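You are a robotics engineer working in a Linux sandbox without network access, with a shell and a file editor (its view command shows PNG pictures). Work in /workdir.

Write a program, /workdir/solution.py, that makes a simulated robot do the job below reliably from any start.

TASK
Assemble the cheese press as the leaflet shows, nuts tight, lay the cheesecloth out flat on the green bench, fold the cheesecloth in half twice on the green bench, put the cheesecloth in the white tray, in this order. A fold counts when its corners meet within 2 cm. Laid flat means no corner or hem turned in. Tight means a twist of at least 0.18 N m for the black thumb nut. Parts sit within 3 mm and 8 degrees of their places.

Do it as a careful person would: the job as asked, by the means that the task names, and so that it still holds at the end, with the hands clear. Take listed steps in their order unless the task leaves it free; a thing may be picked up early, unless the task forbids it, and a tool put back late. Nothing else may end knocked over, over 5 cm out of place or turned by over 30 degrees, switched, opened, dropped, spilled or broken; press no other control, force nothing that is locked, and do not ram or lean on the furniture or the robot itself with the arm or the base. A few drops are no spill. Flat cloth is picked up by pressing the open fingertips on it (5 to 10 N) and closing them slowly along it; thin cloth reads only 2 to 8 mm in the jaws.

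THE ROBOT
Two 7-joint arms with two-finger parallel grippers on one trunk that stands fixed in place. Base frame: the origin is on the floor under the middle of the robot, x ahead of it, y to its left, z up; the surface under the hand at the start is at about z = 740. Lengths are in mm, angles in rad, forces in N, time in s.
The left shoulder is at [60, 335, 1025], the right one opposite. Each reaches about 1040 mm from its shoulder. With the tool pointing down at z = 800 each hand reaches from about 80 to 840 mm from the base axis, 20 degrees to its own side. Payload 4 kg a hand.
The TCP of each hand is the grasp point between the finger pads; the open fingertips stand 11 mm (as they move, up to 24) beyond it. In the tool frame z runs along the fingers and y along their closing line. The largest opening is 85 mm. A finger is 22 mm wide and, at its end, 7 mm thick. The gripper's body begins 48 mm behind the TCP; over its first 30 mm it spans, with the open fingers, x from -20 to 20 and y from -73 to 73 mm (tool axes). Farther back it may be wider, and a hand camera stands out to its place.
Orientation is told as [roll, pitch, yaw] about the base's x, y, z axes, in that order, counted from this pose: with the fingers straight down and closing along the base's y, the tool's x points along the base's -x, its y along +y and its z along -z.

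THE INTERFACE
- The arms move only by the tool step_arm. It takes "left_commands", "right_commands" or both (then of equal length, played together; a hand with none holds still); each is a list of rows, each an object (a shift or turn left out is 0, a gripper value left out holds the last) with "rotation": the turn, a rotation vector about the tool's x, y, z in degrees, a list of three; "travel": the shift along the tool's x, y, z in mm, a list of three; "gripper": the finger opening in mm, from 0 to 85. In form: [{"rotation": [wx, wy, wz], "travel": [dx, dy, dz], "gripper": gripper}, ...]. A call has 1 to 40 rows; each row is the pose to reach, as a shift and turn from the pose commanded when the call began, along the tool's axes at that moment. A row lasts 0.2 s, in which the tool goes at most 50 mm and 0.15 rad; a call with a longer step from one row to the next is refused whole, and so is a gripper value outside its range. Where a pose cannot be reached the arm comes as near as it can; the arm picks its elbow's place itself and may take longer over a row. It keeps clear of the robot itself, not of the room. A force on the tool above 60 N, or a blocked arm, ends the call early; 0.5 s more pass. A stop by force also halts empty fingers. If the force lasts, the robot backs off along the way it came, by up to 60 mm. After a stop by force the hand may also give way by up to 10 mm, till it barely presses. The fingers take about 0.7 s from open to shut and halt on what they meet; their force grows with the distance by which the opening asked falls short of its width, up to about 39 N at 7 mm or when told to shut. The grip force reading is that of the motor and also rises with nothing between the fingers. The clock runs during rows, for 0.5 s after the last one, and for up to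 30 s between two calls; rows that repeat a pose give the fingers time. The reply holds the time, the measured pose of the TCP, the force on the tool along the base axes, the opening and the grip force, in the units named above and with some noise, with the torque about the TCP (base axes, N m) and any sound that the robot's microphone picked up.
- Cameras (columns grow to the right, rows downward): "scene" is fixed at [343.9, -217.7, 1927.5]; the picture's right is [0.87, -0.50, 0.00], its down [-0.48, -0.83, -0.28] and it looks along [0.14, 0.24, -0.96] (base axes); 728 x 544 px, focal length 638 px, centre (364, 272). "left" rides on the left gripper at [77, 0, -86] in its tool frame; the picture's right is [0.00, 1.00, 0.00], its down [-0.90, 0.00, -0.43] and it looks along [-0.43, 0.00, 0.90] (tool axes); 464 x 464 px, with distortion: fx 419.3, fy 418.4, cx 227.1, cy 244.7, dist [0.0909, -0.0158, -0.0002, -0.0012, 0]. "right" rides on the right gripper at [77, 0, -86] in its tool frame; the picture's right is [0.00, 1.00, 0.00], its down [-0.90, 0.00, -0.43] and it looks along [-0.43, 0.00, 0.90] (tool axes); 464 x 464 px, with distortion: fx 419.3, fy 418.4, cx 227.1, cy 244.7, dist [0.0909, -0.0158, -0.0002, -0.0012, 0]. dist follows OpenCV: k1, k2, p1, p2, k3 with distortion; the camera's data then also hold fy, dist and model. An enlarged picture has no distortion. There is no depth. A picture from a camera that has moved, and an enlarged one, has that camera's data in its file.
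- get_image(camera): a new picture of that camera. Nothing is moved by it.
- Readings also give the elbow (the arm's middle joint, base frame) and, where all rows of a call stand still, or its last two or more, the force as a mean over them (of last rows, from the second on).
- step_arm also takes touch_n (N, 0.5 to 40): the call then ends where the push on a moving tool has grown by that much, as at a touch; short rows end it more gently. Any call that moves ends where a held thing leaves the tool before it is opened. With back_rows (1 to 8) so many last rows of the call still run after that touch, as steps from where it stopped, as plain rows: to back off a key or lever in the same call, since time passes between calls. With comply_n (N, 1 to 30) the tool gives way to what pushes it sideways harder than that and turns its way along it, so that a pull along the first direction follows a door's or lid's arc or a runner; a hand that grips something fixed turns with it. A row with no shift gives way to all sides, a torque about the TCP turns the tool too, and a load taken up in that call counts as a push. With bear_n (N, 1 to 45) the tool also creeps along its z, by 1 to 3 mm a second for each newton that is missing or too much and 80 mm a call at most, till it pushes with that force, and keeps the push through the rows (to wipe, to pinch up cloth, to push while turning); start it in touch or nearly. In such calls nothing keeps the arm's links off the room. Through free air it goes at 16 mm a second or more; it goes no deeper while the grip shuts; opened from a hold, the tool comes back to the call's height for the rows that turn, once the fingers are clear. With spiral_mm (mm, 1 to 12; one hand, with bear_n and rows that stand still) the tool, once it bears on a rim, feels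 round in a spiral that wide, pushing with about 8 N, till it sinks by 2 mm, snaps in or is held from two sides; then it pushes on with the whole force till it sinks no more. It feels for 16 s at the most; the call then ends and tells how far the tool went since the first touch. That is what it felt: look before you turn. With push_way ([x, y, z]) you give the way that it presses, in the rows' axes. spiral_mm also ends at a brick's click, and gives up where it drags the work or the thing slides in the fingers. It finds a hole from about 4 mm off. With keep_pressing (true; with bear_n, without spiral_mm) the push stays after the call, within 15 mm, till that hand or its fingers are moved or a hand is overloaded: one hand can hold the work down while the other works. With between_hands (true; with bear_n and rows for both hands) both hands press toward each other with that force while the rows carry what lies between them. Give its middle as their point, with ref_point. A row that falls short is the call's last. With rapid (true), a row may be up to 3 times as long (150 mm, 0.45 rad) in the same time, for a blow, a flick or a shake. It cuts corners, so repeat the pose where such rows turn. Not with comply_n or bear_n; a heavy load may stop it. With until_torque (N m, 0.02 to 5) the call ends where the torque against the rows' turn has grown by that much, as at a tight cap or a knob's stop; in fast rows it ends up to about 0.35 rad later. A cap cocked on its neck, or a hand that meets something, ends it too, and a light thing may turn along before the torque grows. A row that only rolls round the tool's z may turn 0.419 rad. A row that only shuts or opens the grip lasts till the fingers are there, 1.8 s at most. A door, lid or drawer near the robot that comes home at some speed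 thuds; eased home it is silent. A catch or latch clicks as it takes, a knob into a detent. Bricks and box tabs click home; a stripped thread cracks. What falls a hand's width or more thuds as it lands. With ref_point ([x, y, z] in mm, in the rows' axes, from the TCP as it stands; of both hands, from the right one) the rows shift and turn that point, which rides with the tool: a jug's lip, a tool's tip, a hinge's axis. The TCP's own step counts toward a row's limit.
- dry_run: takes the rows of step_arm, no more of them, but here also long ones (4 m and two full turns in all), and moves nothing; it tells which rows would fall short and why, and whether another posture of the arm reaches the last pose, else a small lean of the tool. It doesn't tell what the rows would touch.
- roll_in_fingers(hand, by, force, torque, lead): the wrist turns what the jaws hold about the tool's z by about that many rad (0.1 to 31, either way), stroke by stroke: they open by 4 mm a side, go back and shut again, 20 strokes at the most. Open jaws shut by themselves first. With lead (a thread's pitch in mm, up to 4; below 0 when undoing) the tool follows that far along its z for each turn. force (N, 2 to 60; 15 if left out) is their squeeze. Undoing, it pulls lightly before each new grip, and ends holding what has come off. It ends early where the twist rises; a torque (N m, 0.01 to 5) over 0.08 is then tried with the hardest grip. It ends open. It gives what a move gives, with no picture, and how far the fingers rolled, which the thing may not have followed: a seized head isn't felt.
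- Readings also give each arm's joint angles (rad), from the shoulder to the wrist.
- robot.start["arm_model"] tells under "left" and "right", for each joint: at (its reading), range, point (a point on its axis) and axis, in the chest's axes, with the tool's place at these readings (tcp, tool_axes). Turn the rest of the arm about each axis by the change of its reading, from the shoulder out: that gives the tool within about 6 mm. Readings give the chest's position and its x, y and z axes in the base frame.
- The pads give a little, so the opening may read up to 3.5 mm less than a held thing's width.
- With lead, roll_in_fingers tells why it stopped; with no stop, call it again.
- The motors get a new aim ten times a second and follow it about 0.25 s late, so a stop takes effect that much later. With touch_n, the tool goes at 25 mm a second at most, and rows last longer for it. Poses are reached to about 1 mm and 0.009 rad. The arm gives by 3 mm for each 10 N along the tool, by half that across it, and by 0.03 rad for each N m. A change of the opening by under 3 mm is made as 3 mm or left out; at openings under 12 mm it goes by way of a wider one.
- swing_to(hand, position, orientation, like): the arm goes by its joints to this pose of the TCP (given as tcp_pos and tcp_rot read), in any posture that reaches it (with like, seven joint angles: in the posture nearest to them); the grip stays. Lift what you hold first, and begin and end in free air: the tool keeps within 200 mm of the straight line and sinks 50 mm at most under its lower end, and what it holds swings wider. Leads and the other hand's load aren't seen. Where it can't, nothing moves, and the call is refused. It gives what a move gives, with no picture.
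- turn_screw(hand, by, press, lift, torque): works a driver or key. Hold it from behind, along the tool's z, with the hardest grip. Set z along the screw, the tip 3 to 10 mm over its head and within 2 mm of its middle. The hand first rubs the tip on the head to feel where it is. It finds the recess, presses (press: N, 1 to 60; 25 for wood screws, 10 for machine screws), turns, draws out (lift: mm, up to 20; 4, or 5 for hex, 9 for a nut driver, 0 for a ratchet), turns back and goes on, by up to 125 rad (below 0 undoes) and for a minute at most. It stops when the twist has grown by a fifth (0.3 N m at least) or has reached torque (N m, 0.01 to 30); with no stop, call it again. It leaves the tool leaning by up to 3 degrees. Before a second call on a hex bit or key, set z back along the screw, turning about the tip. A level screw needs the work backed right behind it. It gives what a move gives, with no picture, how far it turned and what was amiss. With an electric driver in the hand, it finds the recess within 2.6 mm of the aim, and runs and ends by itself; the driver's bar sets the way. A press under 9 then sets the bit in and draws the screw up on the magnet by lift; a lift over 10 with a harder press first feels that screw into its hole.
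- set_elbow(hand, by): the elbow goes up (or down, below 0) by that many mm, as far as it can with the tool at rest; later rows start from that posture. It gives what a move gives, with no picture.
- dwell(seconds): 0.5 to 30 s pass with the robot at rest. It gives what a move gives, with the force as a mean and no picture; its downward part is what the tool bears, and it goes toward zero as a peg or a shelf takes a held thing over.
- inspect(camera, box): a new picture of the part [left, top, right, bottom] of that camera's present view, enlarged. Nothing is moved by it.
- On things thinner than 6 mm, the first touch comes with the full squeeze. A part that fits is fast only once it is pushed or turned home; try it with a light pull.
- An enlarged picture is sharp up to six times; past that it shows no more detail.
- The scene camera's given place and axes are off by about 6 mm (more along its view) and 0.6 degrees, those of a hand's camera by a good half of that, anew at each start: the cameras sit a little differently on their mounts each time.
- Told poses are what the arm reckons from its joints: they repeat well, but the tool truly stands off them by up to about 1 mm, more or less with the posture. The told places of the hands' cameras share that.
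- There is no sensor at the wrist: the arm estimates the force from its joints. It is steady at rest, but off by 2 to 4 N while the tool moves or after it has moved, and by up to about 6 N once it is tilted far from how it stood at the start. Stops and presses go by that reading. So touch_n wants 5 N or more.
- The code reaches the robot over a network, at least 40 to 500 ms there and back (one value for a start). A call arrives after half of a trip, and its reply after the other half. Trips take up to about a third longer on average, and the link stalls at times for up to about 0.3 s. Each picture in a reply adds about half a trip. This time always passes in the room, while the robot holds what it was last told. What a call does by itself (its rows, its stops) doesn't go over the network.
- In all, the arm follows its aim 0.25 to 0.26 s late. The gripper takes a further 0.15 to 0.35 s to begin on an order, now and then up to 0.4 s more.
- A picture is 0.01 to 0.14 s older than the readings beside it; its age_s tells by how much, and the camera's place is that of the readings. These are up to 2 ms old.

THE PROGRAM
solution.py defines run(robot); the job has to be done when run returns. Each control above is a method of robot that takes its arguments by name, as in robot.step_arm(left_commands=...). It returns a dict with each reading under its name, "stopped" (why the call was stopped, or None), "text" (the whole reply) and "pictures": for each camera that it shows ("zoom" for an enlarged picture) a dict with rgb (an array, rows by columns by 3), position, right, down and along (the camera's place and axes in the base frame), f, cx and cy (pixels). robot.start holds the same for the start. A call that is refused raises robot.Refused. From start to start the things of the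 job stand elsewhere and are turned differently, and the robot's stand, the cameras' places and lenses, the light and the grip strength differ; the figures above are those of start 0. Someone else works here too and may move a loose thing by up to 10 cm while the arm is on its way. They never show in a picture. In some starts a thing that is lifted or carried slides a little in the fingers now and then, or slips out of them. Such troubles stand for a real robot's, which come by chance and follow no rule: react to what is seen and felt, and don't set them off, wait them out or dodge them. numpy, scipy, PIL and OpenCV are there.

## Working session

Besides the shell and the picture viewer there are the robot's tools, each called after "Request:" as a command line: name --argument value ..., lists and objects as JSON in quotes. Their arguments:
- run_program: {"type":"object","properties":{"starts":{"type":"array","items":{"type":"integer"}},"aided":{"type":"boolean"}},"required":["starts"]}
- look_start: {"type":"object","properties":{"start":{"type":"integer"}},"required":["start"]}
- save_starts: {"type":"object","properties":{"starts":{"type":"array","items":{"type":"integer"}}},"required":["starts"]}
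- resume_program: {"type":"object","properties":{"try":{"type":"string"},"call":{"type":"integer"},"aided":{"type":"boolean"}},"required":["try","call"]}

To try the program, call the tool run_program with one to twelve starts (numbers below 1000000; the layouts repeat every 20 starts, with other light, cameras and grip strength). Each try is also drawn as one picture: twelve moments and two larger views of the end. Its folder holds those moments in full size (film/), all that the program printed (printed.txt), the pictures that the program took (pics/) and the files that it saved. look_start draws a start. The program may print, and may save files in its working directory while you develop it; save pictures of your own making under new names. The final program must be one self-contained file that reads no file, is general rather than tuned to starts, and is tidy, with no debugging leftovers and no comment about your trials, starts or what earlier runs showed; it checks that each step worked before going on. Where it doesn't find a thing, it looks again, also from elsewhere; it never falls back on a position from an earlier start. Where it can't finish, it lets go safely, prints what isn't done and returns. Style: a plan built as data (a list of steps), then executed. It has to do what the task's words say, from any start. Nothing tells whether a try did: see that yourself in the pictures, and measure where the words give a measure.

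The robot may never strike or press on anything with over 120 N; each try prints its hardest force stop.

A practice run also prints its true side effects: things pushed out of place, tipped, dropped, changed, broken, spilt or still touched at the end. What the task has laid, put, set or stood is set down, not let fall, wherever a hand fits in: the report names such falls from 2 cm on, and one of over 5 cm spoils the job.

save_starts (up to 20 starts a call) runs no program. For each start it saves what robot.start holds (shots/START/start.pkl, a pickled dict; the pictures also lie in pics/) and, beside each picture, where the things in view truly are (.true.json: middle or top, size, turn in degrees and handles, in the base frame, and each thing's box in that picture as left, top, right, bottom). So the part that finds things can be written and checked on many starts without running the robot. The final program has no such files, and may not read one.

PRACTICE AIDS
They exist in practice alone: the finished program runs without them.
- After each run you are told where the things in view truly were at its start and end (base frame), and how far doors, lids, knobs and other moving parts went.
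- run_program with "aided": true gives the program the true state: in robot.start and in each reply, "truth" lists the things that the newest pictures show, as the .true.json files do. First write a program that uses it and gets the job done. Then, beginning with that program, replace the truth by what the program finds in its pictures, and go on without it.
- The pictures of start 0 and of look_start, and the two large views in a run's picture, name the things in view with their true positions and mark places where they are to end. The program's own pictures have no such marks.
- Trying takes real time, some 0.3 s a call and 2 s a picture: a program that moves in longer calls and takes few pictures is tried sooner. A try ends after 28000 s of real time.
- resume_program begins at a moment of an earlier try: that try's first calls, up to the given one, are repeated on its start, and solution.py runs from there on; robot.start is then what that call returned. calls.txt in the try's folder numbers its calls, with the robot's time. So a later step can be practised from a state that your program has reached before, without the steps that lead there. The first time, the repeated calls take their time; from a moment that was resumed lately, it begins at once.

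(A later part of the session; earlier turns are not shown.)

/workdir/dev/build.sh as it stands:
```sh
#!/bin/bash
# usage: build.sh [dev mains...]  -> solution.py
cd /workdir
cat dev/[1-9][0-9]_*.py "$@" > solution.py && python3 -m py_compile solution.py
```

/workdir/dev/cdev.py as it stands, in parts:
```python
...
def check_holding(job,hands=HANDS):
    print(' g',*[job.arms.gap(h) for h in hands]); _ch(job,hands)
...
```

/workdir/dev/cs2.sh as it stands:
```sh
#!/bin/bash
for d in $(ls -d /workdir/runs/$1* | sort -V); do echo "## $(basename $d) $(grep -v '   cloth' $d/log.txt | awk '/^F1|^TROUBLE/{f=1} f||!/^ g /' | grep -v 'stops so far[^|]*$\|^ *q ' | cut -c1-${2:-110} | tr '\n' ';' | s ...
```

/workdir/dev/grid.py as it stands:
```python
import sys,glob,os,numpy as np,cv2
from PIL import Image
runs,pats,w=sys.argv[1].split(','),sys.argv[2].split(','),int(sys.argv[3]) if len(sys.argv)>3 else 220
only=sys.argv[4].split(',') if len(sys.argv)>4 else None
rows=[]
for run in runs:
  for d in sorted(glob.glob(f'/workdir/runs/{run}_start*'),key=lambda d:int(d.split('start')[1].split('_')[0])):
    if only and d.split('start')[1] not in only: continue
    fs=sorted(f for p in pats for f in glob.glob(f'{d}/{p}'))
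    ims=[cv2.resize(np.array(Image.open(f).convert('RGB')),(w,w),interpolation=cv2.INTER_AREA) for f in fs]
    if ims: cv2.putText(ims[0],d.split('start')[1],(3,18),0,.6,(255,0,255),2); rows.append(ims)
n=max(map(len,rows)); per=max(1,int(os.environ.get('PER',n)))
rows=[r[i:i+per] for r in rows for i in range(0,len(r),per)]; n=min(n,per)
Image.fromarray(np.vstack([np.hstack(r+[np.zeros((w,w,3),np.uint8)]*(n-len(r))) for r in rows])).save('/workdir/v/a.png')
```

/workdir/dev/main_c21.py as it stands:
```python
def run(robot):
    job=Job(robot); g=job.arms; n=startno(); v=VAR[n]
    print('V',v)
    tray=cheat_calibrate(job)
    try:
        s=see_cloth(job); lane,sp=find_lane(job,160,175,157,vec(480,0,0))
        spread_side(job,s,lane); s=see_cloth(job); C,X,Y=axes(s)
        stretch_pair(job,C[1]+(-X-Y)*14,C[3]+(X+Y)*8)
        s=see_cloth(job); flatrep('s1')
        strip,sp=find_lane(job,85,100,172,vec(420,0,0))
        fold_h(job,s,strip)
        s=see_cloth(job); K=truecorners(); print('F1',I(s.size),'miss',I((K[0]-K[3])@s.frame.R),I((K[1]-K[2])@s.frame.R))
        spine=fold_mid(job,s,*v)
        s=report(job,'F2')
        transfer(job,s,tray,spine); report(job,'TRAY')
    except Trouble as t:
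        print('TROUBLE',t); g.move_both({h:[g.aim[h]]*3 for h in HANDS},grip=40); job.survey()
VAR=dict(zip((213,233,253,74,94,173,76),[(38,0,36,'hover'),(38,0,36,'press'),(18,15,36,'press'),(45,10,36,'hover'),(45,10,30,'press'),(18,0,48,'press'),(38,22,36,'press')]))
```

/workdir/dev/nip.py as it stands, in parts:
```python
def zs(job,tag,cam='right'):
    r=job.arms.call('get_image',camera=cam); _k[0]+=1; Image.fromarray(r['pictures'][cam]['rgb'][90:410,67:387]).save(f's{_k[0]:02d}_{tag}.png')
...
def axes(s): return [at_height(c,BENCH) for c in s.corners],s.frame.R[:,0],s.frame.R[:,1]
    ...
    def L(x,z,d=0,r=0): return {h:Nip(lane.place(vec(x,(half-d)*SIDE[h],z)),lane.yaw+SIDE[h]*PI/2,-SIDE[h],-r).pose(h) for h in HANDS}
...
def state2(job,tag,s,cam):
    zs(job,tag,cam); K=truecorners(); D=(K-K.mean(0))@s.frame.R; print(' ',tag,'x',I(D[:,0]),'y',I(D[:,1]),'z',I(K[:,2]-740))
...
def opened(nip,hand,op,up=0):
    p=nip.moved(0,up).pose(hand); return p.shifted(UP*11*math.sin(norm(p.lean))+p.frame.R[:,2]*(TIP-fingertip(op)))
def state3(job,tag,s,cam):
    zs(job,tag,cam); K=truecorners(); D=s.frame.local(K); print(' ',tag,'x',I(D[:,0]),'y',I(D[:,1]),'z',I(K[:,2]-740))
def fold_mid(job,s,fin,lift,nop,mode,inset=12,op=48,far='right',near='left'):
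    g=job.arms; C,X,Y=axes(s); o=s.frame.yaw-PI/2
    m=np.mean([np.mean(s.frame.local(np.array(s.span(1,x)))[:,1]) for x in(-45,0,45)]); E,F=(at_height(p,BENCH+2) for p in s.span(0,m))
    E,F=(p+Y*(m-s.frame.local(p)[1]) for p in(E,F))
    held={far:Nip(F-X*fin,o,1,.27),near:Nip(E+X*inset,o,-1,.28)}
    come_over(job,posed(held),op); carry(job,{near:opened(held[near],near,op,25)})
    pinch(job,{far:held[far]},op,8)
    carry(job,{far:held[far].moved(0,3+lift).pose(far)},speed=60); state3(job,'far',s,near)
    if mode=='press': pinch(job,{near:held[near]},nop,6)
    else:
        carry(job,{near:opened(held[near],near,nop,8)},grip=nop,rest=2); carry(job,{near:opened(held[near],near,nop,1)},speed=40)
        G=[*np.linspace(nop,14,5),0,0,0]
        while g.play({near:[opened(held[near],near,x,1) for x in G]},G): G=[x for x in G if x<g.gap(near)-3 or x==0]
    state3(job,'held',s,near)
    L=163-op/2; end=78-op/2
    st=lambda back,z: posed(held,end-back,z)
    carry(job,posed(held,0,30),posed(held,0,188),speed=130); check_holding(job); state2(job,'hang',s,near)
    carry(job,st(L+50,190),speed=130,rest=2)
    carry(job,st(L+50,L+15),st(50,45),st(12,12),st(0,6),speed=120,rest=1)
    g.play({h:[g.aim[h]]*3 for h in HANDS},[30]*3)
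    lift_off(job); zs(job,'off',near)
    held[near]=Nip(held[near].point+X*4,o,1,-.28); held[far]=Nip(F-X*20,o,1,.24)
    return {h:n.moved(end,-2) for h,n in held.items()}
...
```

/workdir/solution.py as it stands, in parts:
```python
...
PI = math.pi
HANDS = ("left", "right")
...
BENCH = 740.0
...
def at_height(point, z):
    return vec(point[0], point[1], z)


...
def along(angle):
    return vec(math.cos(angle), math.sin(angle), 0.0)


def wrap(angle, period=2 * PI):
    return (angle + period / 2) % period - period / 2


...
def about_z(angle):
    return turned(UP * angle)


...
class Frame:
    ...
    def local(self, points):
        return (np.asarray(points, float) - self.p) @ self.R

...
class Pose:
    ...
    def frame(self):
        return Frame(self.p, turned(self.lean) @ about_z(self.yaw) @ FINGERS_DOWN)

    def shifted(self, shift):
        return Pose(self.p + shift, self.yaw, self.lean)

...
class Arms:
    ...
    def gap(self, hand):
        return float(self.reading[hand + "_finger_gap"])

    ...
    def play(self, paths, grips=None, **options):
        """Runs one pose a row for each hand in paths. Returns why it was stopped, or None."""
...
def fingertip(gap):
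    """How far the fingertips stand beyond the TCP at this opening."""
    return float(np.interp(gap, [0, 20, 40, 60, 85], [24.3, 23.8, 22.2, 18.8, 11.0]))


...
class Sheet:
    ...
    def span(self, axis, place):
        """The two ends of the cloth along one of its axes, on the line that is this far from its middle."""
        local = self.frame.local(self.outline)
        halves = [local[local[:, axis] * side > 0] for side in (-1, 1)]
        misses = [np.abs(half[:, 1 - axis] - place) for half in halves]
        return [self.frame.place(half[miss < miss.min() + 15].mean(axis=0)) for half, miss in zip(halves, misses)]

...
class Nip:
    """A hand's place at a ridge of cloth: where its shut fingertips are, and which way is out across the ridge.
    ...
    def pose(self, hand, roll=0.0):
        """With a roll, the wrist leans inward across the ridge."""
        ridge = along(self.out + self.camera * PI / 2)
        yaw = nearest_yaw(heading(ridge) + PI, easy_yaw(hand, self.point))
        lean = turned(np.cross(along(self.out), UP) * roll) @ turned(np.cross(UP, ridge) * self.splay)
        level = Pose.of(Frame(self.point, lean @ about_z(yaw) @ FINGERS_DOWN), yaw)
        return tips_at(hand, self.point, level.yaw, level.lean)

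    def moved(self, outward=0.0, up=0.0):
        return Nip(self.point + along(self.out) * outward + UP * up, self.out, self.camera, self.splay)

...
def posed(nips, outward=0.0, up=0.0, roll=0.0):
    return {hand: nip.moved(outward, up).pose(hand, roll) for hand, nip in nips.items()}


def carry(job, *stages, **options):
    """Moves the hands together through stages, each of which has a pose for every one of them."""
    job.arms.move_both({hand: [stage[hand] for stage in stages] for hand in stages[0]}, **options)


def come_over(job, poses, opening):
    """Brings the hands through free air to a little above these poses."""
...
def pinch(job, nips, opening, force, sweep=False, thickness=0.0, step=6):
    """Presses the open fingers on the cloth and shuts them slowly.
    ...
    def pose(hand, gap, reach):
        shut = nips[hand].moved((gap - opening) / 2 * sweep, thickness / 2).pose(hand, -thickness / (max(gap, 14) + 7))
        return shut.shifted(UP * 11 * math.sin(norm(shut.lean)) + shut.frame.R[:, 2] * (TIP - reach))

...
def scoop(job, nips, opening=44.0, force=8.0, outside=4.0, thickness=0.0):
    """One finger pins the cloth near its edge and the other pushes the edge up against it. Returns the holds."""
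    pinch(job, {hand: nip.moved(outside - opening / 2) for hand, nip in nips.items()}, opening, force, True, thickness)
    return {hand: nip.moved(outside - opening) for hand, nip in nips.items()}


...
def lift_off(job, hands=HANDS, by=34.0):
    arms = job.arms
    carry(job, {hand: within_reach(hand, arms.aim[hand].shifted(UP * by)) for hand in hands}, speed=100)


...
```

View /workdir/v/a.png

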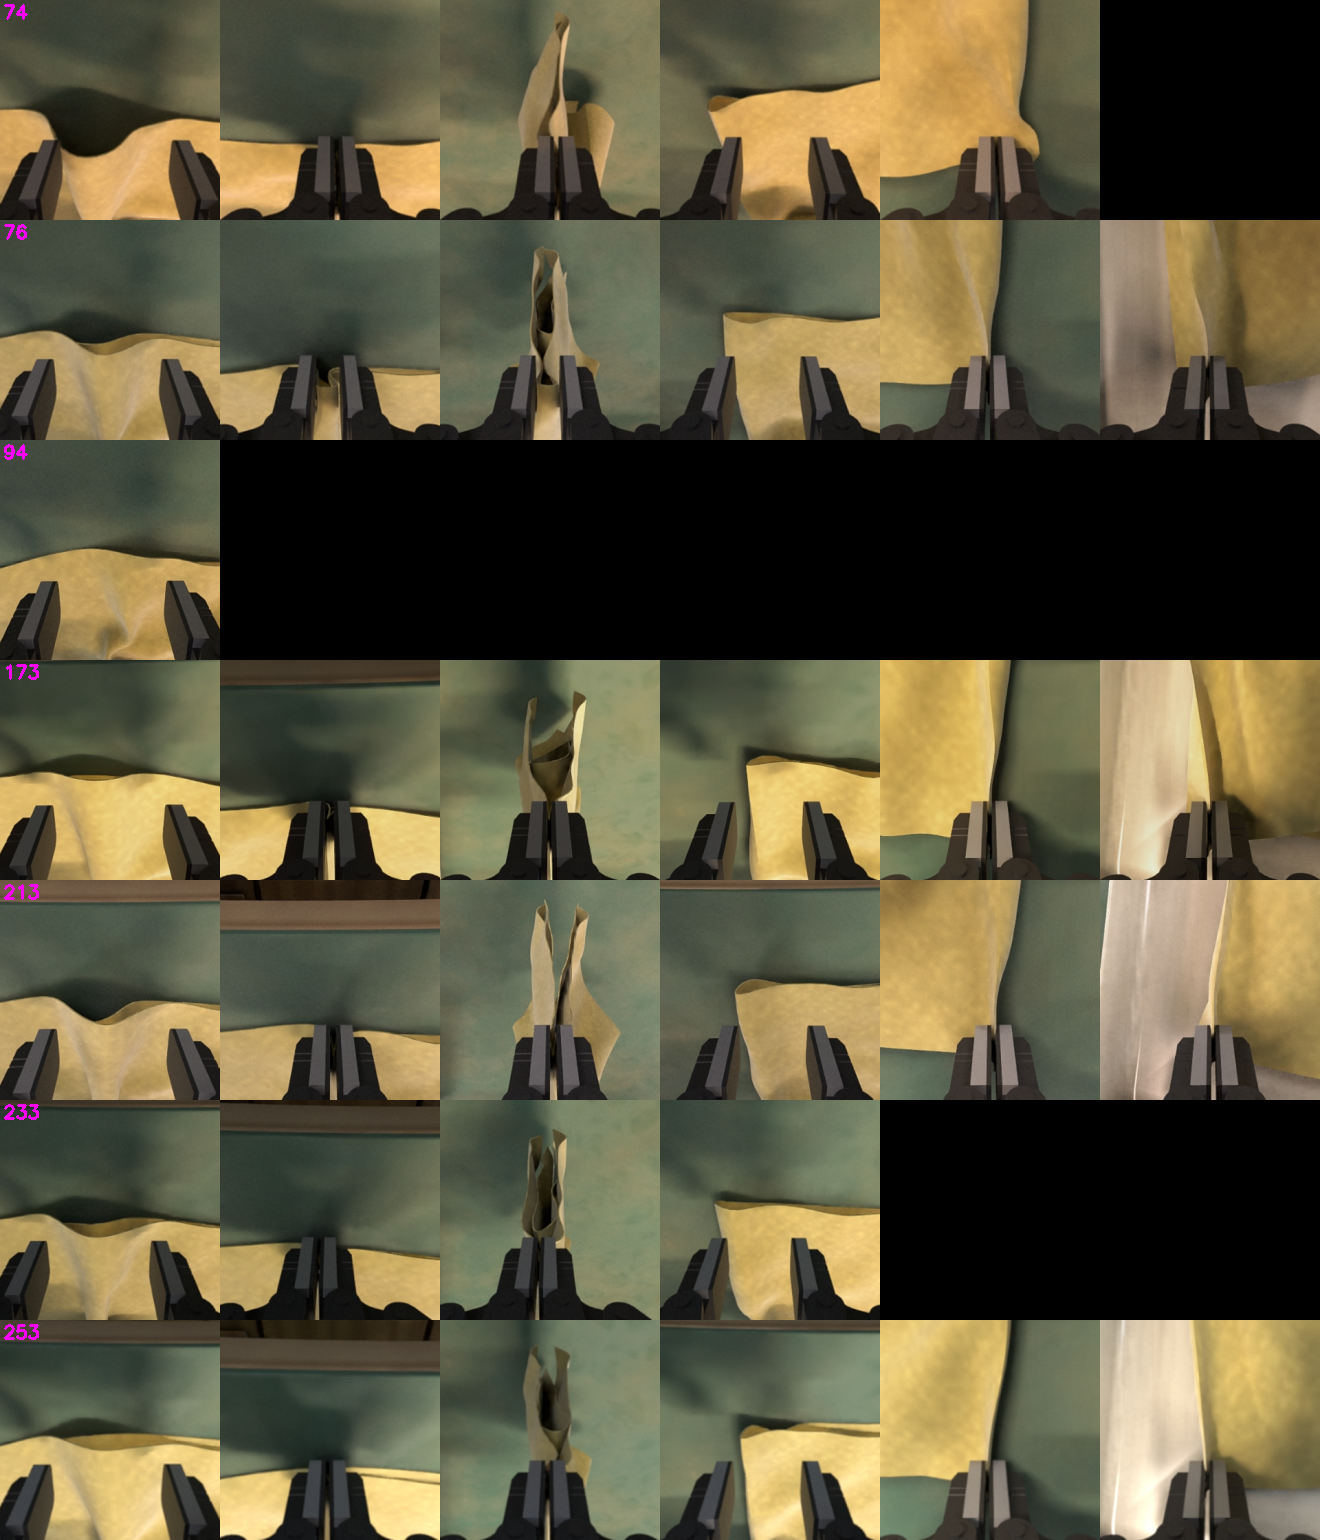

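```bash
cd /workdir; python3 - <<'E'
s=open('dev/nip.py').read()
a=s.index('def fold_mid')
s=s[:a]+'''def shut(job,nip,hand,a,b,force=None,up=1):
    g=job.arms; G=[*np.linspace(a,max(b,14),math.ceil((a-max(b,14))/6)+1)[1:]]+[b]*(4 if b==0 else 2); at=a
    for _ in range(4):
        if force:
            off=g.aim[hand].p-opened(nip,hand,at).p
            P=[opened(nip,hand,x) for x in G]; P=[p.shifted(off+p.frame.R[:,2]*0.3*(fingertip(x)-fingertip(at))) for p,x in zip(P,G)]
            r=g.play({hand:P},G,bear_n=force)
        else: r=g.play({hand:[opened(nip,hand,x,up) for x in G]},G)
        if not r: return
        at=g.gap(hand); G=[x for x in G if x<at-3 or x==b]
def fold_mid(job,s,fin,op,nop,till,force,inset=13,far='right',near='left'):
    g=job.arms; C,X,Y=axes(s); o=s.frame.yaw-PI/2
    m=np.mean([np.mean(s.frame.local(np.array(s.span(1,x)))[:,1]) for x in(-45,0,45)]); E,F=(at_height(p,BENCH+2) for p in s.span(0,m))
    E,F=(p+Y*(m-s.frame.local(p)[1]) for p in(E,F))
    held={far:Nip(F-X*fin,o,1,.27),near:Nip(E+X*inset,o,-1,.28)}; n=held[near]
    come_over(job,posed(held),nop); carry(job,{near:opened(n,near,nop,25)})
    pinch(job,{far:held[far]},op,8)
    carry(job,{far:held[far].moved(0,3).pose(far)},speed=60); state3(job,'far',s,near)
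    carry(job,{near:opened(n,near,nop,8)},{near:opened(n,near,nop,4)},{near:opened(n,near,nop,1)})
    if till<nop:
        g.play({near:[g.aim[near]]*4},bear_n=force); shut(job,n,near,nop,till,force)
    if till:
        carry(job,{near:opened(n,near,till,1)}); state3(job,'mid',s,near); shut(job,n,near,till,0)
    state3(job,'held',s,near)
    D={far:op/2,near:(nop-till)/2+(16 if till else 7)}; L={h:156-D[h] for h in D}
    st=lambda x,u,z,v: {h:held[h].moved(-78+x+u*L[h],z+v*L[h]).pose(h) for h in held}
    carry(job,posed(held,0,30),st(78,0,56,1),speed=130); check_holding(job); state2(job,'hang',s,near)
    carry(job,st(-57,0,56,1),speed=130,rest=2)
    carry(job,st(-57,0,22,1),st(-50,1,45,0),st(-12,1,12,0),st(0,1,6,0),speed=120,rest=1)
    g.play({h:[g.aim[h]]*3 for h in HANDS},[30]*3)
    lift_off(job); zs(job,'off',near)
    held[near]=Nip(held[near].point+X*4,o,1,-.28); held[far]=Nip(F-X*20,o,1,.24)
    return {h:n.moved(L[h]-78,-2) for h,n in held.items()},D
def transfer(job,s,tray,spine,D,land=104):
    g=job.arms; C,X,Y=axes(s); o=s.frame.yaw-PI/2; ty=wrap(tray.yaw,PI/2); T=along(ty); d=max(D.values())
    held=scoop(job,spine,d+10,7,d+3,1.5); L={h:156-D[h] for h in D}
    zs(job,'t','left')
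    base={h:n.moved(7-L[h]).point for h,n in held.items()}; mid=np.mean(list(base.values()),0); turn=wrap(ty-o+PI)
    def st(m,turn,u,z,v): return {h:Nip(at_height(m,z+v*L[h])+about_z(turn)@(base[h]-mid)-along(o+turn)*u*L[h],o+turn,n.camera,n.splay).pose(h) for h,n in held.items()}
    carry(job,posed(held,0,33),speed=80)
    carry(job,st(mid+along(o)*60,0,0,800,1),speed=110); check_holding(job,held); state2(job,'h',s,'left')
    P=lambda x,u,z,v: st(tray.p+T*x,turn,u,744+z,v)
    carry(job,st(mid+along(o)*60,turn/2,0,805,1),P(-land,0,62,1),speed=130,rest=3); check_holding(job,held)
    carry(job,P(-land,0,18,1),P(-land+45,0,-6,1),P(-117,1,48,0),P(-76,1,14,0),P(-64,1,9,0),speed=100,rest=1); state2(job,'laid',s,'left')
    g.play({h:[g.aim[h]]*3 for h in HANDS},[30]*3); lift_off(job,held,70)
'''
open('dev/nip.py','w').write(s)
m=open('dev/main_c21.py').read()
m=m.replace("transfer(job,s,tray,spine)","transfer(job,s,tray,*spine)")
m=m[:m.index('VAR=')]+"VAR=dict(zip((213,233,253,74,94,173,76),[(30,48,76,0,5),(30,48,84,50,5),(22,48,76,44,5),(38,48,66,0,5),(30,64,76,44,5),(30,64,70,70,5),(22,64,70,0,3)]))\n"
open('dev/main_c21.py','w').write(m)
E
dev/build.sh dev/aid.py dev/cdev.py dev/nip.py dev/main_c21.py && python3 dev/mock.py 213 233 173; grep -n "^VAR" solution.py
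```

```text
213 calls 98 TRAY [246, 208] SPREAD 342 x [128, 141, -151, -118] y [-91, 94, 107, -111] z [1, 1, 1, 1]
233 calls 101 TRAY [246, 208] SPREAD 342 x [128, 141, -151, -118] y [-91, 94, 107, -111] z [1, 1, 1, 1]
173 calls 99 TRAY [246, 208] SPREAD 342 x [128, 141, -151, -118] y [-91, 94, 107, -111] z [1, 1, 1, 1]
1640:VAR=dict(zip((213,233,253,74,94,173,76),[(30,48,76,0,5),(30,48,84,50,5),(22,48,76,44,5),(38,48,66,0,5),(30,64,76,44,5),(30,64,70,70,5),(22,64,70,0,3)]))
```

Request:
run_program --starts '[213,233,253,74,94,173,76]' --aided true

```text
start 213: the program ran to its end; ended at 273 s after 98 calls; force stops 0; side effects: none; picture: runs/051_start213/film.png
truly, at the start (base frame, mm): cheese press base middle [640.0, 304.0, 810.0], turned -148.0 degrees; cheese hoop middle [421.0, 391.0, 775.0], turned 24.0 degrees; wooden follower middle [395.0, 248.0, 784.0], turned 89.0 degrees; press bar middle [312.0, 312.0, 766.0], turned -88.0 degrees; black thumb nut middle [290.0, 170.0, 757.0], turned 18.0 degrees; black thumb nut middle [415.0, 147.0, 757.0], turned 173.0 degrees; cheesecloth middle [509.0, -70.0, 751.0], its own corners [[639.0, -145.0, 741.0], [651.0, 20.0, 741.0], [358.0, 10.0, 741.0], [401.0, -207.0, 741.0]], 59% lying open; green bench top [663.0, -170.0, 740.0], turned -90.0 degrees; cloth tray top [595.0, -349.0, 744.0], turned -102.0 degrees; white tray middle [595.0, -349.0, 755.0], turned -102.0 degrees; press parts board middle [383.0, 280.0, 748.0], turned -88.0 degrees
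truly, at the end (base frame, mm): cheese press base middle [640.0, 304.0, 810.0], turned -148.0 degrees; cheese hoop middle [421.0, 391.0, 775.0], turned 24.0 degrees; wooden follower middle [395.0, 248.0, 784.0], turned 89.0 degrees; press bar middle [312.0, 312.0, 766.0], turned -88.0 degrees; black thumb nut middle [290.0, 170.0, 757.0], turned 18.0 degrees; black thumb nut middle [415.0, 147.0, 757.0], turned 173.0 degrees; cheesecloth middle [620.0, -394.0, 755.0], its own corners [[541.0, -346.0, 752.0], [540.0, -366.0, 750.0], [585.0, -325.0, 748.0], [525.0, -318.0, 745.0]], 26% lying open; green bench top [663.0, -170.0, 740.0], turned -90.0 degrees; cloth tray top [602.0, -351.0, 744.0], turned -103.0 degrees; brown shorts middle [661.0, -632.0, 772.0], its own corners (two of the hem, then the upper outer ends) [[618.0, -593.0, 741.0], [638.0, -699.0, 741.0], [666.0, -710.0, 763.0], [575.0, -600.0, 741.0]], the middle of its top edge [675.0, -712.0, 791.0], 21% lying open; white tray middle [602.0, -351.0, 755.0], turned -103.0 degrees; press parts board middle [383.0, 280.0, 748.0], turned -88.0 degrees

start 233: the program ran to its end; ended at 252 s after 101 calls; force stops 0; side effects: none; picture: runs/051_start233/film.png
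truly, at the start (base frame, mm): cheese press base middle [640.0, 304.0, 810.0], turned -148.0 degrees; cheese hoop middle [421.0, 391.0, 775.0], turned 24.0 degrees; wooden follower middle [395.0, 248.0, 784.0], turned 89.0 degrees; press bar middle [312.0, 312.0, 766.0], turned -88.0 degrees; black thumb nut middle [290.0, 170.0, 757.0], turned 18.0 degrees; black thumb nut middle [415.0, 147.0, 757.0], turned 173.0 degrees; cheesecloth middle [509.0, -70.0, 751.0], its own corners [[639.0, -145.0, 741.0], [651.0, 20.0, 741.0], [358.0, 10.0, 741.0], [401.0, -207.0, 741.0]], 59% lying open; green bench top [663.0, -170.0, 740.0], turned -90.0 degrees; cloth tray top [595.0, -349.0, 744.0], turned -102.0 degrees; press parts board middle [383.0, 280.0, 748.0], turned -88.0 degrees; white tray middle [595.0, -349.0, 755.0], turned -102.0 degrees; cheese press leaflet middle [915.0, -67.0, 873.0], turned -91.0 degrees
truly, at the end (base frame, mm): cheese press base middle [640.0, 304.0, 810.0], turned -148.0 degrees; cheese hoop middle [421.0, 391.0, 775.0], turned 24.0 degrees; wooden follower middle [395.0, 248.0, 784.0], turned 89.0 degrees; press bar middle [312.0, 312.0, 766.0], turned -88.0 degrees; black thumb nut middle [290.0, 170.0, 757.0], turned 18.0 degrees; black thumb nut middle [415.0, 147.0, 757.0], turned 173.0 degrees; cheesecloth middle [592.0, -379.0, 751.0], its own corners [[477.0, -341.0, 750.0], [480.0, -390.0, 745.0], [549.0, -300.0, 750.0], [529.0, -285.0, 752.0]], 31% lying open; green bench top [663.0, -170.0, 740.0], turned -90.0 degrees; cloth tray top [595.0, -349.0, 744.0], turned -102.0 degrees; brown shorts middle [661.0, -632.0, 772.0], its own corners (two of the hem, then the upper outer ends) [[618.0, -593.0, 741.0], [638.0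, -699.0, 741.0], [666.0, -710.0, 763.0], [575.0, -600.0, 741.0]], the middle of its top edge [675.0, -712.0, 791.0], 21% lying open; white tray middle [595.0, -349.0, 755.0], turned -102.0 degrees; press parts board middle [383.0, 280.0, 748.0], turned -88.0 degrees

start 253: the program ran to its end; ended at 204 s after 75 calls; force stops 0; side effects: none; picture: runs/051_start253/film.png
truly, at the start (base frame, mm): cheese press base middle [640.0, 304.0, 810.0], turned -149.0 degrees; cheese hoop middle [421.0, 391.0, 775.0], turned 24.0 degrees; wooden follower middle [395.0, 248.0, 784.0], turned 89.0 degrees; press bar middle [312.0, 312.0, 766.0], turned -88.0 degrees; black thumb nut middle [290.0, 170.0, 757.0], turned 18.0 degrees; black thumb nut middle [415.0, 147.0, 757.0], turned 173.0 degrees; cheesecloth middle [509.0, -70.0, 751.0], its own corners [[639.0, -145.0, 741.0], [651.0, 20.0, 741.0], [358.0, 10.0, 741.0], [401.0, -207.0, 741.0]], 59% lying open; green bench top [663.0, -170.0, 740.0], turned -90.0 degrees; cloth tray top [595.0, -350.0, 744.0], turned -102.0 degrees; press parts board middle [383.0, 280.0, 748.0], turned -88.0 degrees; white tray middle [595.0, -350.0, 755.0], turned -102.0 degrees
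truly, at the end (base frame, mm): cheese press base middle [640.0, 304.0, 810.0], turned -149.0 degrees; cheese hoop middle [421.0, 391.0, 775.0], turned 24.0 degrees; wooden follower middle [395.0, 248.0, 784.0], turned 89.0 degrees; press bar middle [312.0, 312.0, 766.0], turned -88.0 degrees; black thumb nut middle [290.0, 170.0, 757.0], turned 18.0 degrees; black thumb nut middle [415.0, 147.0, 757.0], turned 173.0 degrees; cheesecloth middle [434.0, -29.0, 760.0], its own corners [[428.0, -82.0, 746.0], [386.0, -46.0, 744.0], [387.0, -27.0, 740.0], [412.0, -78.0, 741.0]], 20% lying open; green bench top [663.0, -170.0, 740.0], turned -90.0 degrees; cloth tray top [595.0, -350.0, 744.0], turned -102.0 degrees; brown shorts middle [661.0, -632.0, 772.0], its own corners (two of the hem, then the upper outer ends) [[618.0, -593.0, 741.0], [638.0, -700.0, 741.0], [666.0, -711.0, 763.0], [575.0, -600.0, 741.0]], the middle of its top edge [674.0, -712.0, 791.0], 21% lying open; white tray middle [595.0, -350.0, 755.0], turned -102.0 degrees; press parts board middle [383.0, 280.0, 748.0], turned -88.0 degrees

start 74: the program ran to its end; ended at 255 s after 100 calls; force stops 0; side effects: none; picture: runs/051_start74/film.png
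truly, at the start (base frame, mm): cheese press base middle [592.0, 342.0, 810.0], turned -40.0 degrees; cheese hoop middle [401.0, 391.0, 775.0], turned 178.0 degrees; wooden follower middle [389.0, 296.0, 784.0], turned -90.0 degrees; press bar middle [279.0, 356.0, 766.0], turned -90.0 degrees; black thumb nut middle [256.0, 187.0, 757.0], turned -122.0 degrees; black thumb nut middle [349.0, 216.0, 757.0], turned -90.0 degrees; cheesecloth middle [412.0, 29.0, 749.0], its own corners [[541.0, -58.0, 741.0], [555.0, 101.0, 741.0], [262.0, 113.0, 741.0], [296.0, -108.0, 741.0]], 57% lying open; green bench top [613.0, -120.0, 740.0], turned -90.0 degrees; cloth tray top [527.0, -323.0, 744.0], turned -87.0 degrees; press parts board middle [349.0, 321.0, 748.0], turned -90.0 degrees; white tray middle [527.0, -323.0, 755.0], turned -87.0 degrees
truly, at the end (base frame, mm): cheese press base middle [592.0, 342.0, 810.0], turned -40.0 degrees; cheese hoop middle [401.0, 391.0, 775.0], turned 178.0 degrees; wooden follower middle [389.0, 296.0, 784.0], turned -90.0 degrees; press bar middle [279.0, 356.0, 766.0], turned -90.0 degrees; black thumb nut middle [256.0, 187.0, 757.0], turned -122.0 degrees; black thumb nut middle [349.0, 216.0, 757.0], turned -90.0 degrees; cheesecloth middle [541.0, -365.0, 754.0], its own corners [[506.0, -421.0, 745.0], [517.0, -426.0, 748.0], [456.0, -303.0, 745.0], [464.0, -308.0, 746.0]], 27% lying open; green bench top [613.0, -120.0, 740.0], turned -90.0 degrees; cloth tray top [527.0, -323.0, 744.0], turned -87.0 degrees; brown shorts middle [611.0, -582.0, 772.0], its own corners (two of the hem, then the upper outer ends) [[568.0, -543.0, 741.0], [588.0, -649.0, 741.0], [616.0, -661.0, 763.0], [525.0, -550.0, 741.0]], the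 middle of its top edge [625.0, -662.0, 791.0], 21% lying open; press parts board middle [349.0, 321.0, 748.0], turned -90.0 degrees; white tray middle [527.0, -323.0, 755.0], turned -87.0 degrees

start 94: the program ran to its end; ended at 253 s after 102 calls; force stops 0; side effects: none; picture: runs/051_start94/film.png
truly, at the start (base frame, mm): cheese press base middle [592.0, 342.0, 810.0], turned -40.0 degrees; cheese hoop middle [401.0, 391.0, 775.0], turned 178.0 degrees; wooden follower middle [389.0, 296.0, 784.0], turned -90.0 degrees; press bar middle [279.0, 356.0, 766.0], turned -90.0 degrees; black thumb nut middle [256.0, 187.0, 757.0], turned -123.0 degrees; black thumb nut middle [349.0, 216.0, 757.0], turned -90.0 degrees; cheesecloth middle [412.0, 28.0, 749.0], its own corners [[541.0, -58.0, 741.0], [555.0, 101.0, 741.0], [262.0, 113.0, 741.0], [296.0, -108.0, 741.0]], 57% lying open; green bench top [613.0, -120.0, 740.0], turned -90.0 degrees; cloth tray top [527.0, -323.0, 744.0], turned -87.0 degrees; press parts board middle [349.0, 321.0, 748.0], turned -90.0 degrees; white tray middle [527.0, -323.0, 755.0], turned -87.0 degrees
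truly, at the end (base frame, mm): cheese press base middle [592.0, 342.0, 810.0], turned -40.0 degrees; cheese hoop middle [401.0, 391.0, 775.0], turned 178.0 degrees; wooden follower middle [389.0, 296.0, 784.0], turned -90.0 degrees; press bar middle [279.0, 356.0, 766.0], turned -90.0 degrees; black thumb nut middle [256.0, 187.0, 757.0], turned -123.0 degrees; black thumb nut middle [349.0, 216.0, 757.0], turned -90.0 degrees; cheesecloth middle [535.0, -345.0, 752.0], its own corners [[439.0, -324.0, 753.0], [489.0, -349.0, 745.0], [476.0, -262.0, 753.0], [447.0, -294.0, 745.0]], 27% lying open; green bench top [613.0, -120.0, 740.0], turned -90.0 degrees; cloth tray top [527.0, -323.0, 744.0], turned -87.0 degrees; brown shorts middle [611.0, -582.0, 772.0], its own corners (two of the hem, then the upper outer ends) [[568.0, -543.0, 741.0], [588.0, -650.0, 741.0], [616.0, -661.0, 763.0], [525.0, -550.0, 741.0]], the middle of its top edge [624.0, -662.0, 791.0], 21% lying open; press parts board middle [349.0, 321.0, 748.0], turned -90.0 degrees; white tray middle [527.0, -323.0, 755.0], turned -87.0 degrees

start 173: the program ran to its end; ended at 285 s after 99 calls; force stops 0; side effects: none; picture: runs/051_start173/film.png
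truly, at the start (base frame, mm): cheese press base middle [640.0, 304.0, 810.0], turned -148.0 degrees; cheese hoop middle [421.0, 391.0, 775.0], turned 24.0 degrees; wooden follower middle [395.0, 248.0, 784.0], turned 89.0 degrees; press bar middle [312.0, 312.0, 766.0], turned -88.0 degrees; black thumb nut middle [290.0, 170.0, 757.0], turned 18.0 degrees; black thumb nut middle [415.0, 147.0, 757.0], turned 173.0 degrees; cheesecloth middle [509.0, -70.0, 751.0], its own corners [[639.0, -145.0, 741.0], [651.0, 20.0, 741.0], [358.0, 10.0, 741.0], [401.0, -207.0, 741.0]], 59% lying open; green bench top [663.0, -170.0, 740.0], turned -90.0 degrees; cloth tray top [595.0, -349.0, 744.0], turned -102.0 degrees; press parts board middle [383.0, 280.0, 748.0], turned -88.0 degrees; white tray middle [595.0, -349.0, 755.0], turned -102.0 degrees
truly, at the end (base frame, mm): cheese press base middle [640.0, 304.0, 810.0], turned -148.0 degrees; cheese hoop middle [421.0, 391.0, 775.0], turned 24.0 degrees; wooden follower middle [395.0, 248.0, 784.0], turned 89.0 degrees; press bar middle [312.0, 312.0, 766.0], turned -88.0 degrees; black thumb nut middle [290.0, 170.0, 757.0], turned 18.0 degrees; black thumb nut middle [415.0, 147.0, 757.0], turned 173.0 degrees; cheesecloth middle [582.0, -371.0, 750.0], its own corners [[478.0, -354.0, 785.0], [469.0, -380.0, 764.0], [586.0, -259.0, 751.0], [554.0, -269.0, 745.0]], 32% lying open; green bench top [663.0, -170.0, 740.0], turned -90.0 degrees; cloth tray top [595.0, -349.0, 744.0], turned -103.0 degrees; brown shorts middle [661.0, -632.0, 772.0], its own corners (two of the hem, then the upper outer ends) [[618.0, -593.0, 741.0], [638.0, -699.0, 741.0], [666.0, -710.0, 763.0], [575.0, -600.0, 741.0]], the middle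 of its top edge [675.0, -712.0, 791.0], 21% lying open; white tray middle [595.0, -349.0, 755.0], turned -103.0 degrees; press parts board middle [383.0, 280.0, 748.0], turned -88.0 degrees

start 76: the program ran to its end; ended at 258 s after 98 calls; force stops 0; side effects: none; picture: runs/051_start76/film.png
truly, at the start (base frame, mm): cheese press base middle [620.0, 285.0, 810.0], turned -95.0 degrees; cheese hoop middle [362.0, 386.0, 775.0], turned -10.0 degrees; wooden follower middle [378.0, 273.0, 784.0], turned -89.0 degrees; press bar middle [267.0, 331.0, 766.0], turned -89.0 degrees; black thumb nut middle [274.0, 191.0, 757.0], turned -89.0 degrees; black thumb nut middle [386.0, 178.0, 757.0], turned 67.0 degrees; cheesecloth middle [482.0, 20.0, 748.0], its own corners [[615.0, -100.0, 741.0], [625.0, 99.0, 741.0], [332.0, 100.0, 741.0], [369.0, -115.0, 741.0]], 59% lying open; green bench top [613.0, -120.0, 740.0], turned -90.0 degrees; cloth tray top [455.0, -320.0, 744.0], turned -83.0 degrees; press parts board middle [338.0, 298.0, 748.0], turned -89.0 degrees; white tray middle [455.0, -320.0, 755.0], turned -83.0 degrees
truly, at the end (base frame, mm): cheese press base middle [620.0, 285.0, 810.0], turned -95.0 degrees; cheese hoop middle [362.0, 387.0, 775.0], turned -10.0 degrees; wooden follower middle [378.0, 274.0, 784.0], turned -89.0 degrees; press bar middle [267.0, 332.0, 766.0], turned -89.0 degrees; black thumb nut middle [275.0, 192.0, 757.0], turned -89.0 degrees; black thumb nut middle [386.0, 179.0, 757.0], turned 67.0 degrees; cheesecloth middle [490.0, -360.0, 755.0], its own corners [[422.0, -357.0, 745.0], [425.0, -394.0, 745.0], [427.0, -294.0, 748.0], [391.0, -324.0, 745.0]], 24% lying open; green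 bench top [613.0, -120.0, 740.0], turned -90.0 degrees; cloth tray top [455.0, -320.0, 744.0], turned -83.0 degrees; brown shorts middle [611.0, -582.0, 772.0], its own corners (two of the hem, then the upper outer ends) [[568.0, -543.0, 741.0], [588.0, -650.0, 741.0], [616.0, -661.0, 763.0], [525.0, -550.0, 741.0]], the middle of its top edge [624.0, -662.0, 791.0], 21% lying open; white tray middle [455.0, -320.0, 755.0], turned -83.0 degrees; press parts board middle [338.0, 298.0, 748.0], turned -89.0 degrees
```

```bash
cd /workdir; dev/cs2.sh 051 160 | sed 's/s0 w[^;]*;s1 w[^;]*;//'; python3 dev/grid.py 051 's*far.png,s*mid.png,s*held.png,s*hang.png,s*off.png' 200
```

```text
## 051_start74 V (38,48,66,0,5);F1 [156,316] miss [-1,2,0] [2,6,0]; g 2.3; far x [-46,-61,-62,-44] y [-152,155,147,-152] z [1,1,2,2]; held x [-46,-61,-66,-55] y [-152,154,143,-141] z [1,1,1,1]; g 1.6 2.3; hang x [14,14,-15,-12] y [-11,5,8,-3] z [14,8,35,35];F2 [153,162] SPREAD 54 x [15,16,-19,-12] y [-6,26,1,-21] z [1,7,1,5]; g 8.5 1.6; g 7.6 1.6; h x [50,38,-46,-42] y [0,36,-16,-20] z [1,1,35,34]; g 2.9 2.0; laid x [32,44,-42,-33] y [-50,-54,53,51] z [4,8,4,6]; !! swing_to was refused: it found no way there; nothing moved;TRAY [153,163] SPREAD 137 x [-13,-7,8,12] y [-59,-69,68,59] z [5,8,5,6]; 
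## 051_start76 V (22,64,70,0,3);F1 [158,317] miss [-1,4,-1] [0,4,0]; g 6.5; far x [-41,-41,-43,-38] y [-152,153,150,-154] z [1,1,1,1]; held x [-41,-41,-49,-50] y [-152,153,143,-143] z [1,1,1,1]; g 2.1 2.3; hang x [19,40,-29,-30] y [-29,20,16,-8] z [1,1,39,33];F2 [154,173] SPREAD 87 x [20,34,-29,-25] y [29,27,-18,-37] z [1,12,1,4]; g 7.3 2.1; g 2.9 2.1; h x [24,49,-34,-39] y [21,20,-20,-21] z [1,10,36,34]; g 2.9 2.1; laid x [9,25,-7,-27] y [-13,-46,47,11] z [5,4,13,5];TRAY [145,161] SPREAD 100 x [-4,-22,36,-10] y [-15,-47,33,29] z [5,5,8,5]; 
## 051_start94 V (30,64,76,44,5);F1 [157,317] miss [3,0,-4] [-1,3,-1]; g 3.8; far x [-50,-56,-56,-53] y [-150,146,143,-148] z [1,1,2,2]; #65 step_arm: stopped in row 4 (left hand): the held thing left the tool; mid x [-50,-56,-55,-55] y [-148,146,142,-145] z [1,1,2,2]; held x [-57,-58,-57,-67] y [-142,145,141,-129] z [1,1,2,1]; g 9.9 2.6; hang x [15,20,-14,-20] y [-9,5,8,-4] z [24,15,39,57];F2 [153,162] SPREAD 64 x [17,19,-23,-13] y [-10,31,2,-23] z [1,1,1,4]; g 3.2 1.9; g 3.2 1.9; h x [22,22,-27,-17] y [-3,17,-5,-9] z [34,8,47,55]; g 3.2 1.9; laid x [-20,34,4,-17] y [-21,-34,47,8] z [13,5,14,4];TRAY [158,160] SPREAD 88 x [-27,15,24,-12] y [-10,-47,41,17] z [13,5,13,5]; 
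## 051_start173 V (30,64,70,70,5);F1 [154,324] miss [6,-17,-2] [-10,-15,1]; g 10.9; far x [-51,-61,-37,-59] y [-161,149,157,-144] z [1,2,1,3]; mid x [-51,-61,-37,-59] y [-161,149,157,-144] z [1,2,1,3]; held x [-51,-62,-52,-61] y [-161,149,143,-141] z [1,2,2,1]; g 1.9 10.9; hang x [28,65,-49,-43] y [-36,40,-1,-3] z [1,1,64,62];F2 [161,160] SPREAD 164 x [26,90,-67,-50] y [16,30,-19,-27] z [1,7,1,10]; g 4.0 1.9; g 2.4 1.9; h x [27,80,-59,-49] y [-24,21,1,2] z [1,1,68,68]; g 2.4 1.9; laid x [-51,-60,71,39] y [-35,-62,52,44] z [38,17,11,4];TRAY [165,162] SPREAD 168 x [-28,-27,41,14] y [-51,-79,75,55] z [45,24,11,5]; 
## 051_start213 V (30,48,76,0,5);F1 [156,316] miss [4,-3,-1] [-1,3,-1]; g 4.7; far x [-48,-58,-58,-50] y [-156,152,149,-152] z [1,1,2,3]; held x [-48,-58,-63,-58] y [-156,152,143,-142] z [1,1,1,2]; g 1.9 2.5; hang x [16,6,-12,-10] y [-11,5,15,-8] z [10,10,35,29];F2 [156,161] SPREAD 36 x [14,6,-12,-9] y [12,12,-10,-15] z [1,1,1,2]; g 4.3 1.6; g 2.8 1.6; h x [11,30,-12,-28] y [-6,17,3,-14] z [4,7,37,29]; g 2.8 1.6; laid x [-7,-1,30,-22] y [-9,-27,27,9] z [16,12,6,4];TRAY [147,165] SPREAD 61 x [-8,-12,39,-19] y [-6,-26,8,24] z [12,10,8,5]; 
## 051_start233 V (30,48,84,50,5);F1 [155,316] miss [-8,-8,-13] [7,4,0]; g 8.8; far x [-52,-54,-60,-42] y [-158,154,150,-147] z [2,1,1,16]; mid x [-52,-55,-64,-47] y [-158,152,145,-145] z [2,1,1,14]; held x [-52,-55,-67,-52] y [-158,152,142,-139] z [1,1,1,14]; g 2.3 7.2; hang x [24,64,-42,-46] y [-35,35,5,-5] z [1,1,41,42];F2 [166,165] SPREAD 131 x [26,67,-48,-46] y [17,33,-17,-34] z [1,11,1,13]; g 4.3 2.0; g 3.2 2.0; h x [37,49,-37,-49] y [20,15,-5,-29] z [1,9,44,42]; g 3.2 1.6; laid x [-30,-24,38,17] y [-14,-64,32,46] z [8,5,11,13];TRAY [175,161] SPREAD 116 x [-31,-26,39,18] y [-13,-62,31,45] z [10,5,10,12]; 
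## 051_start253 V (22,48,76,44,5);F1 [155,317] miss [2,-3,-1] [0,0,-1]; g 2.4; far x [-27,-59,-58,-28] y [-163,148,145,-160] z [1,1,2,2]; #66 step_arm: stopped in row 1 (left hand): the held thing left the tool; mid x [-27,-59,-58,-28] y [-163,148,145,-160] z [1,1,2,2]; held x [-27,-59,-58,-28] y [-163,148,145,-160] z [1,1,2,2]; g 0.0 2.4;TROUBLE the left hand does not hold the cloth; 
```

View /workdir/v/a.png

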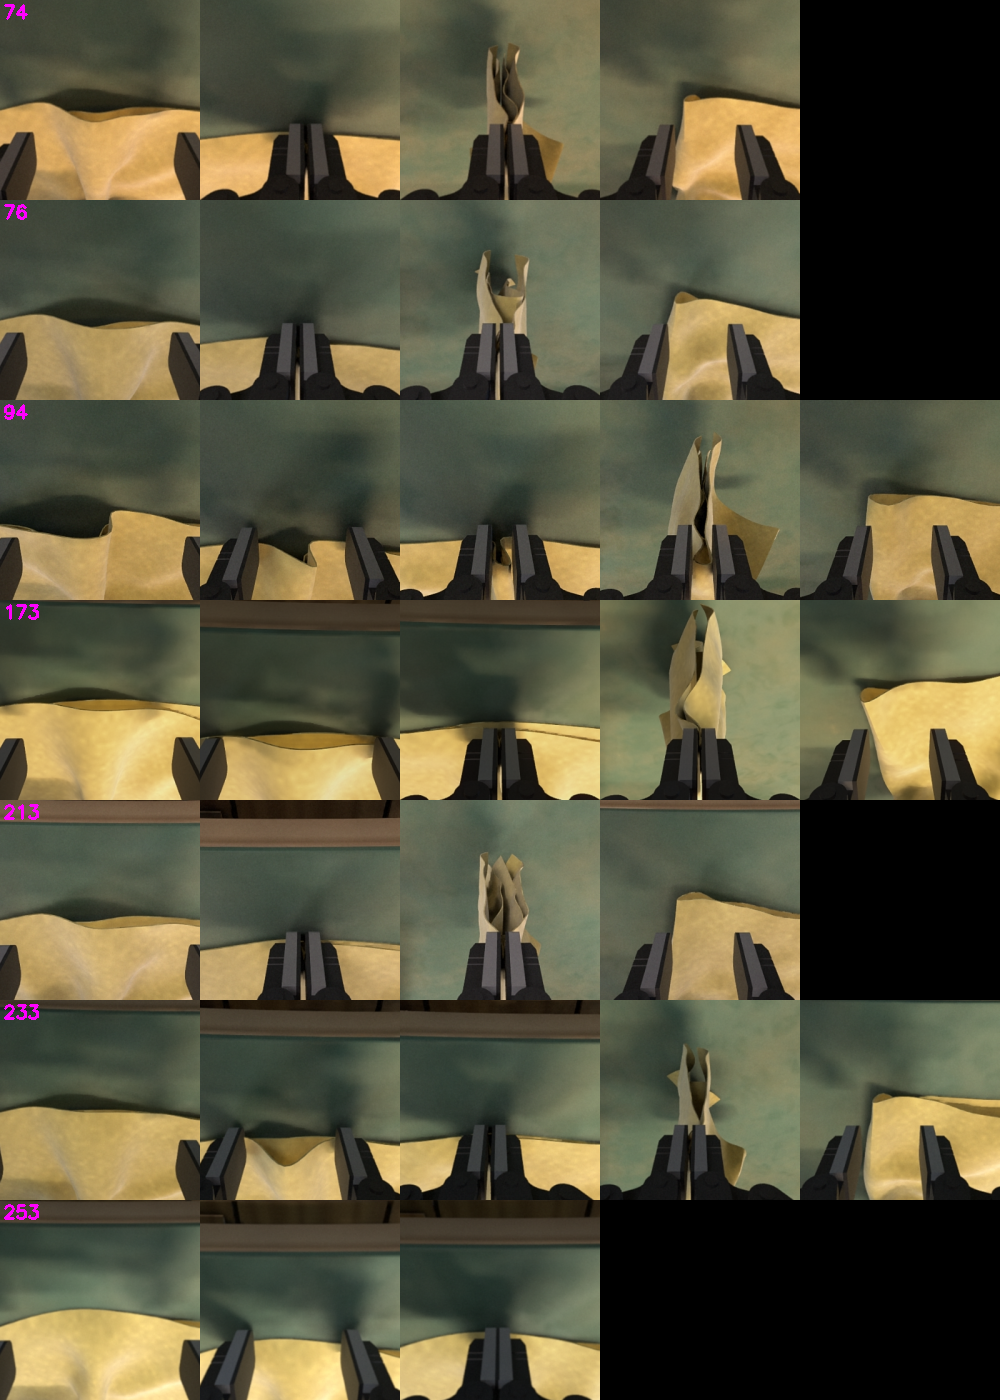

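```bash
cd /workdir; python3 - <<'E'
s=open('dev/nip.py').read()
a=s.index('def fold_mid'); b=s.index("    st=lambda x,u,z,v: {h:held[h]")
s=s[:a]+'''def fold_mid(job,s,fin,op,lift,drag,nop=70,inset=18,far='right',near='left'):
    g=job.arms; C,X,Y=axes(s); o=s.frame.yaw-PI/2
    m=np.mean([np.mean(s.frame.local(np.array(s.span(1,x)))[:,1]) for x in(-45,0,45)]); E,F=(at_height(p,BENCH+2) for p in s.span(0,m))
    E,F=(p+Y*(m-s.frame.local(p)[1]) for p in(E,F))
    held={far:Nip(F-X*fin,o,1,.27),near:Nip(E+X*inset,o,-1,.28)}
    at=lambda h,d: Nip(held[h].point+X*d,o,held[h].camera,held[h].splay)
    come_over(job,posed(held),nop); carry(job,{near:opened(held[near],near,nop,45)})
    pinch(job,{far:held[far]},op,8)
    for d in(0,drag/2,drag):
        carry(job,{far:at(far,d).moved(0,lift).pose(far),near:opened(at(near,d),near,nop,45)},speed=50); state3(job,'far',s,near)
    n=at(near,drag)
    carry(job,*[{near:opened(n,near,nop,z),far:at(far,drag).moved(0,3).pose(far)} for z in(8,4,1)],speed=80); zs(job,'mid',near)
    shut(job,n,near,nop,0)
    state3(job,'held',s,near)
    D={far:op/2,near:24}; L={h:156-D[h] for h in D}
    carry(job,{h:at(h,drag).moved(0,30).pose(h) for h in held},speed=130)
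'''+s[b:].replace("carry(job,posed(held,0,30),st(78,0,56,1)","carry(job,st(78,0,56,1)")
open('dev/nip.py','w').write(s)
m=open('dev/main_c21.py').read()
m=m[:m.index('VAR=')]+"VAR=dict(zip((213,233,253,74,94,193,76),[(30,48,3,40),(30,48,3,80),(30,48,20,60),(22,48,10,80),(38,48,10,60),(22,40,40,60),(30,40,10,100)]))\n"
open('dev/main_c21.py','w').write(m)
E
dev/build.sh dev/aid.py dev/cdev.py dev/nip.py dev/main_c21.py && python3 dev/mock.py 213 233 193; grep -n "^VAR" solution.py
```

```text
213 calls 103 TRAY [246, 208] SPREAD 342 x [128, 141, -151, -118] y [-91, 94, 107, -111] z [1, 1, 1, 1]
233 calls 103 TRAY [246, 208] SPREAD 342 x [128, 141, -151, -118] y [-91, 94, 107, -111] z [1, 1, 1, 1]
193 calls 103 TRAY [246, 208] SPREAD 342 x [128, 141, -151, -118] y [-91, 94, 107, -111] z [1, 1, 1, 1]
1641:VAR=dict(zip((213,233,253,74,94,193,76),[(30,48,3,40),(30,48,3,80),(30,48,20,60),(22,48,10,80),(38,48,10,60),(22,40,40,60),(30,40,10,100)]))
```

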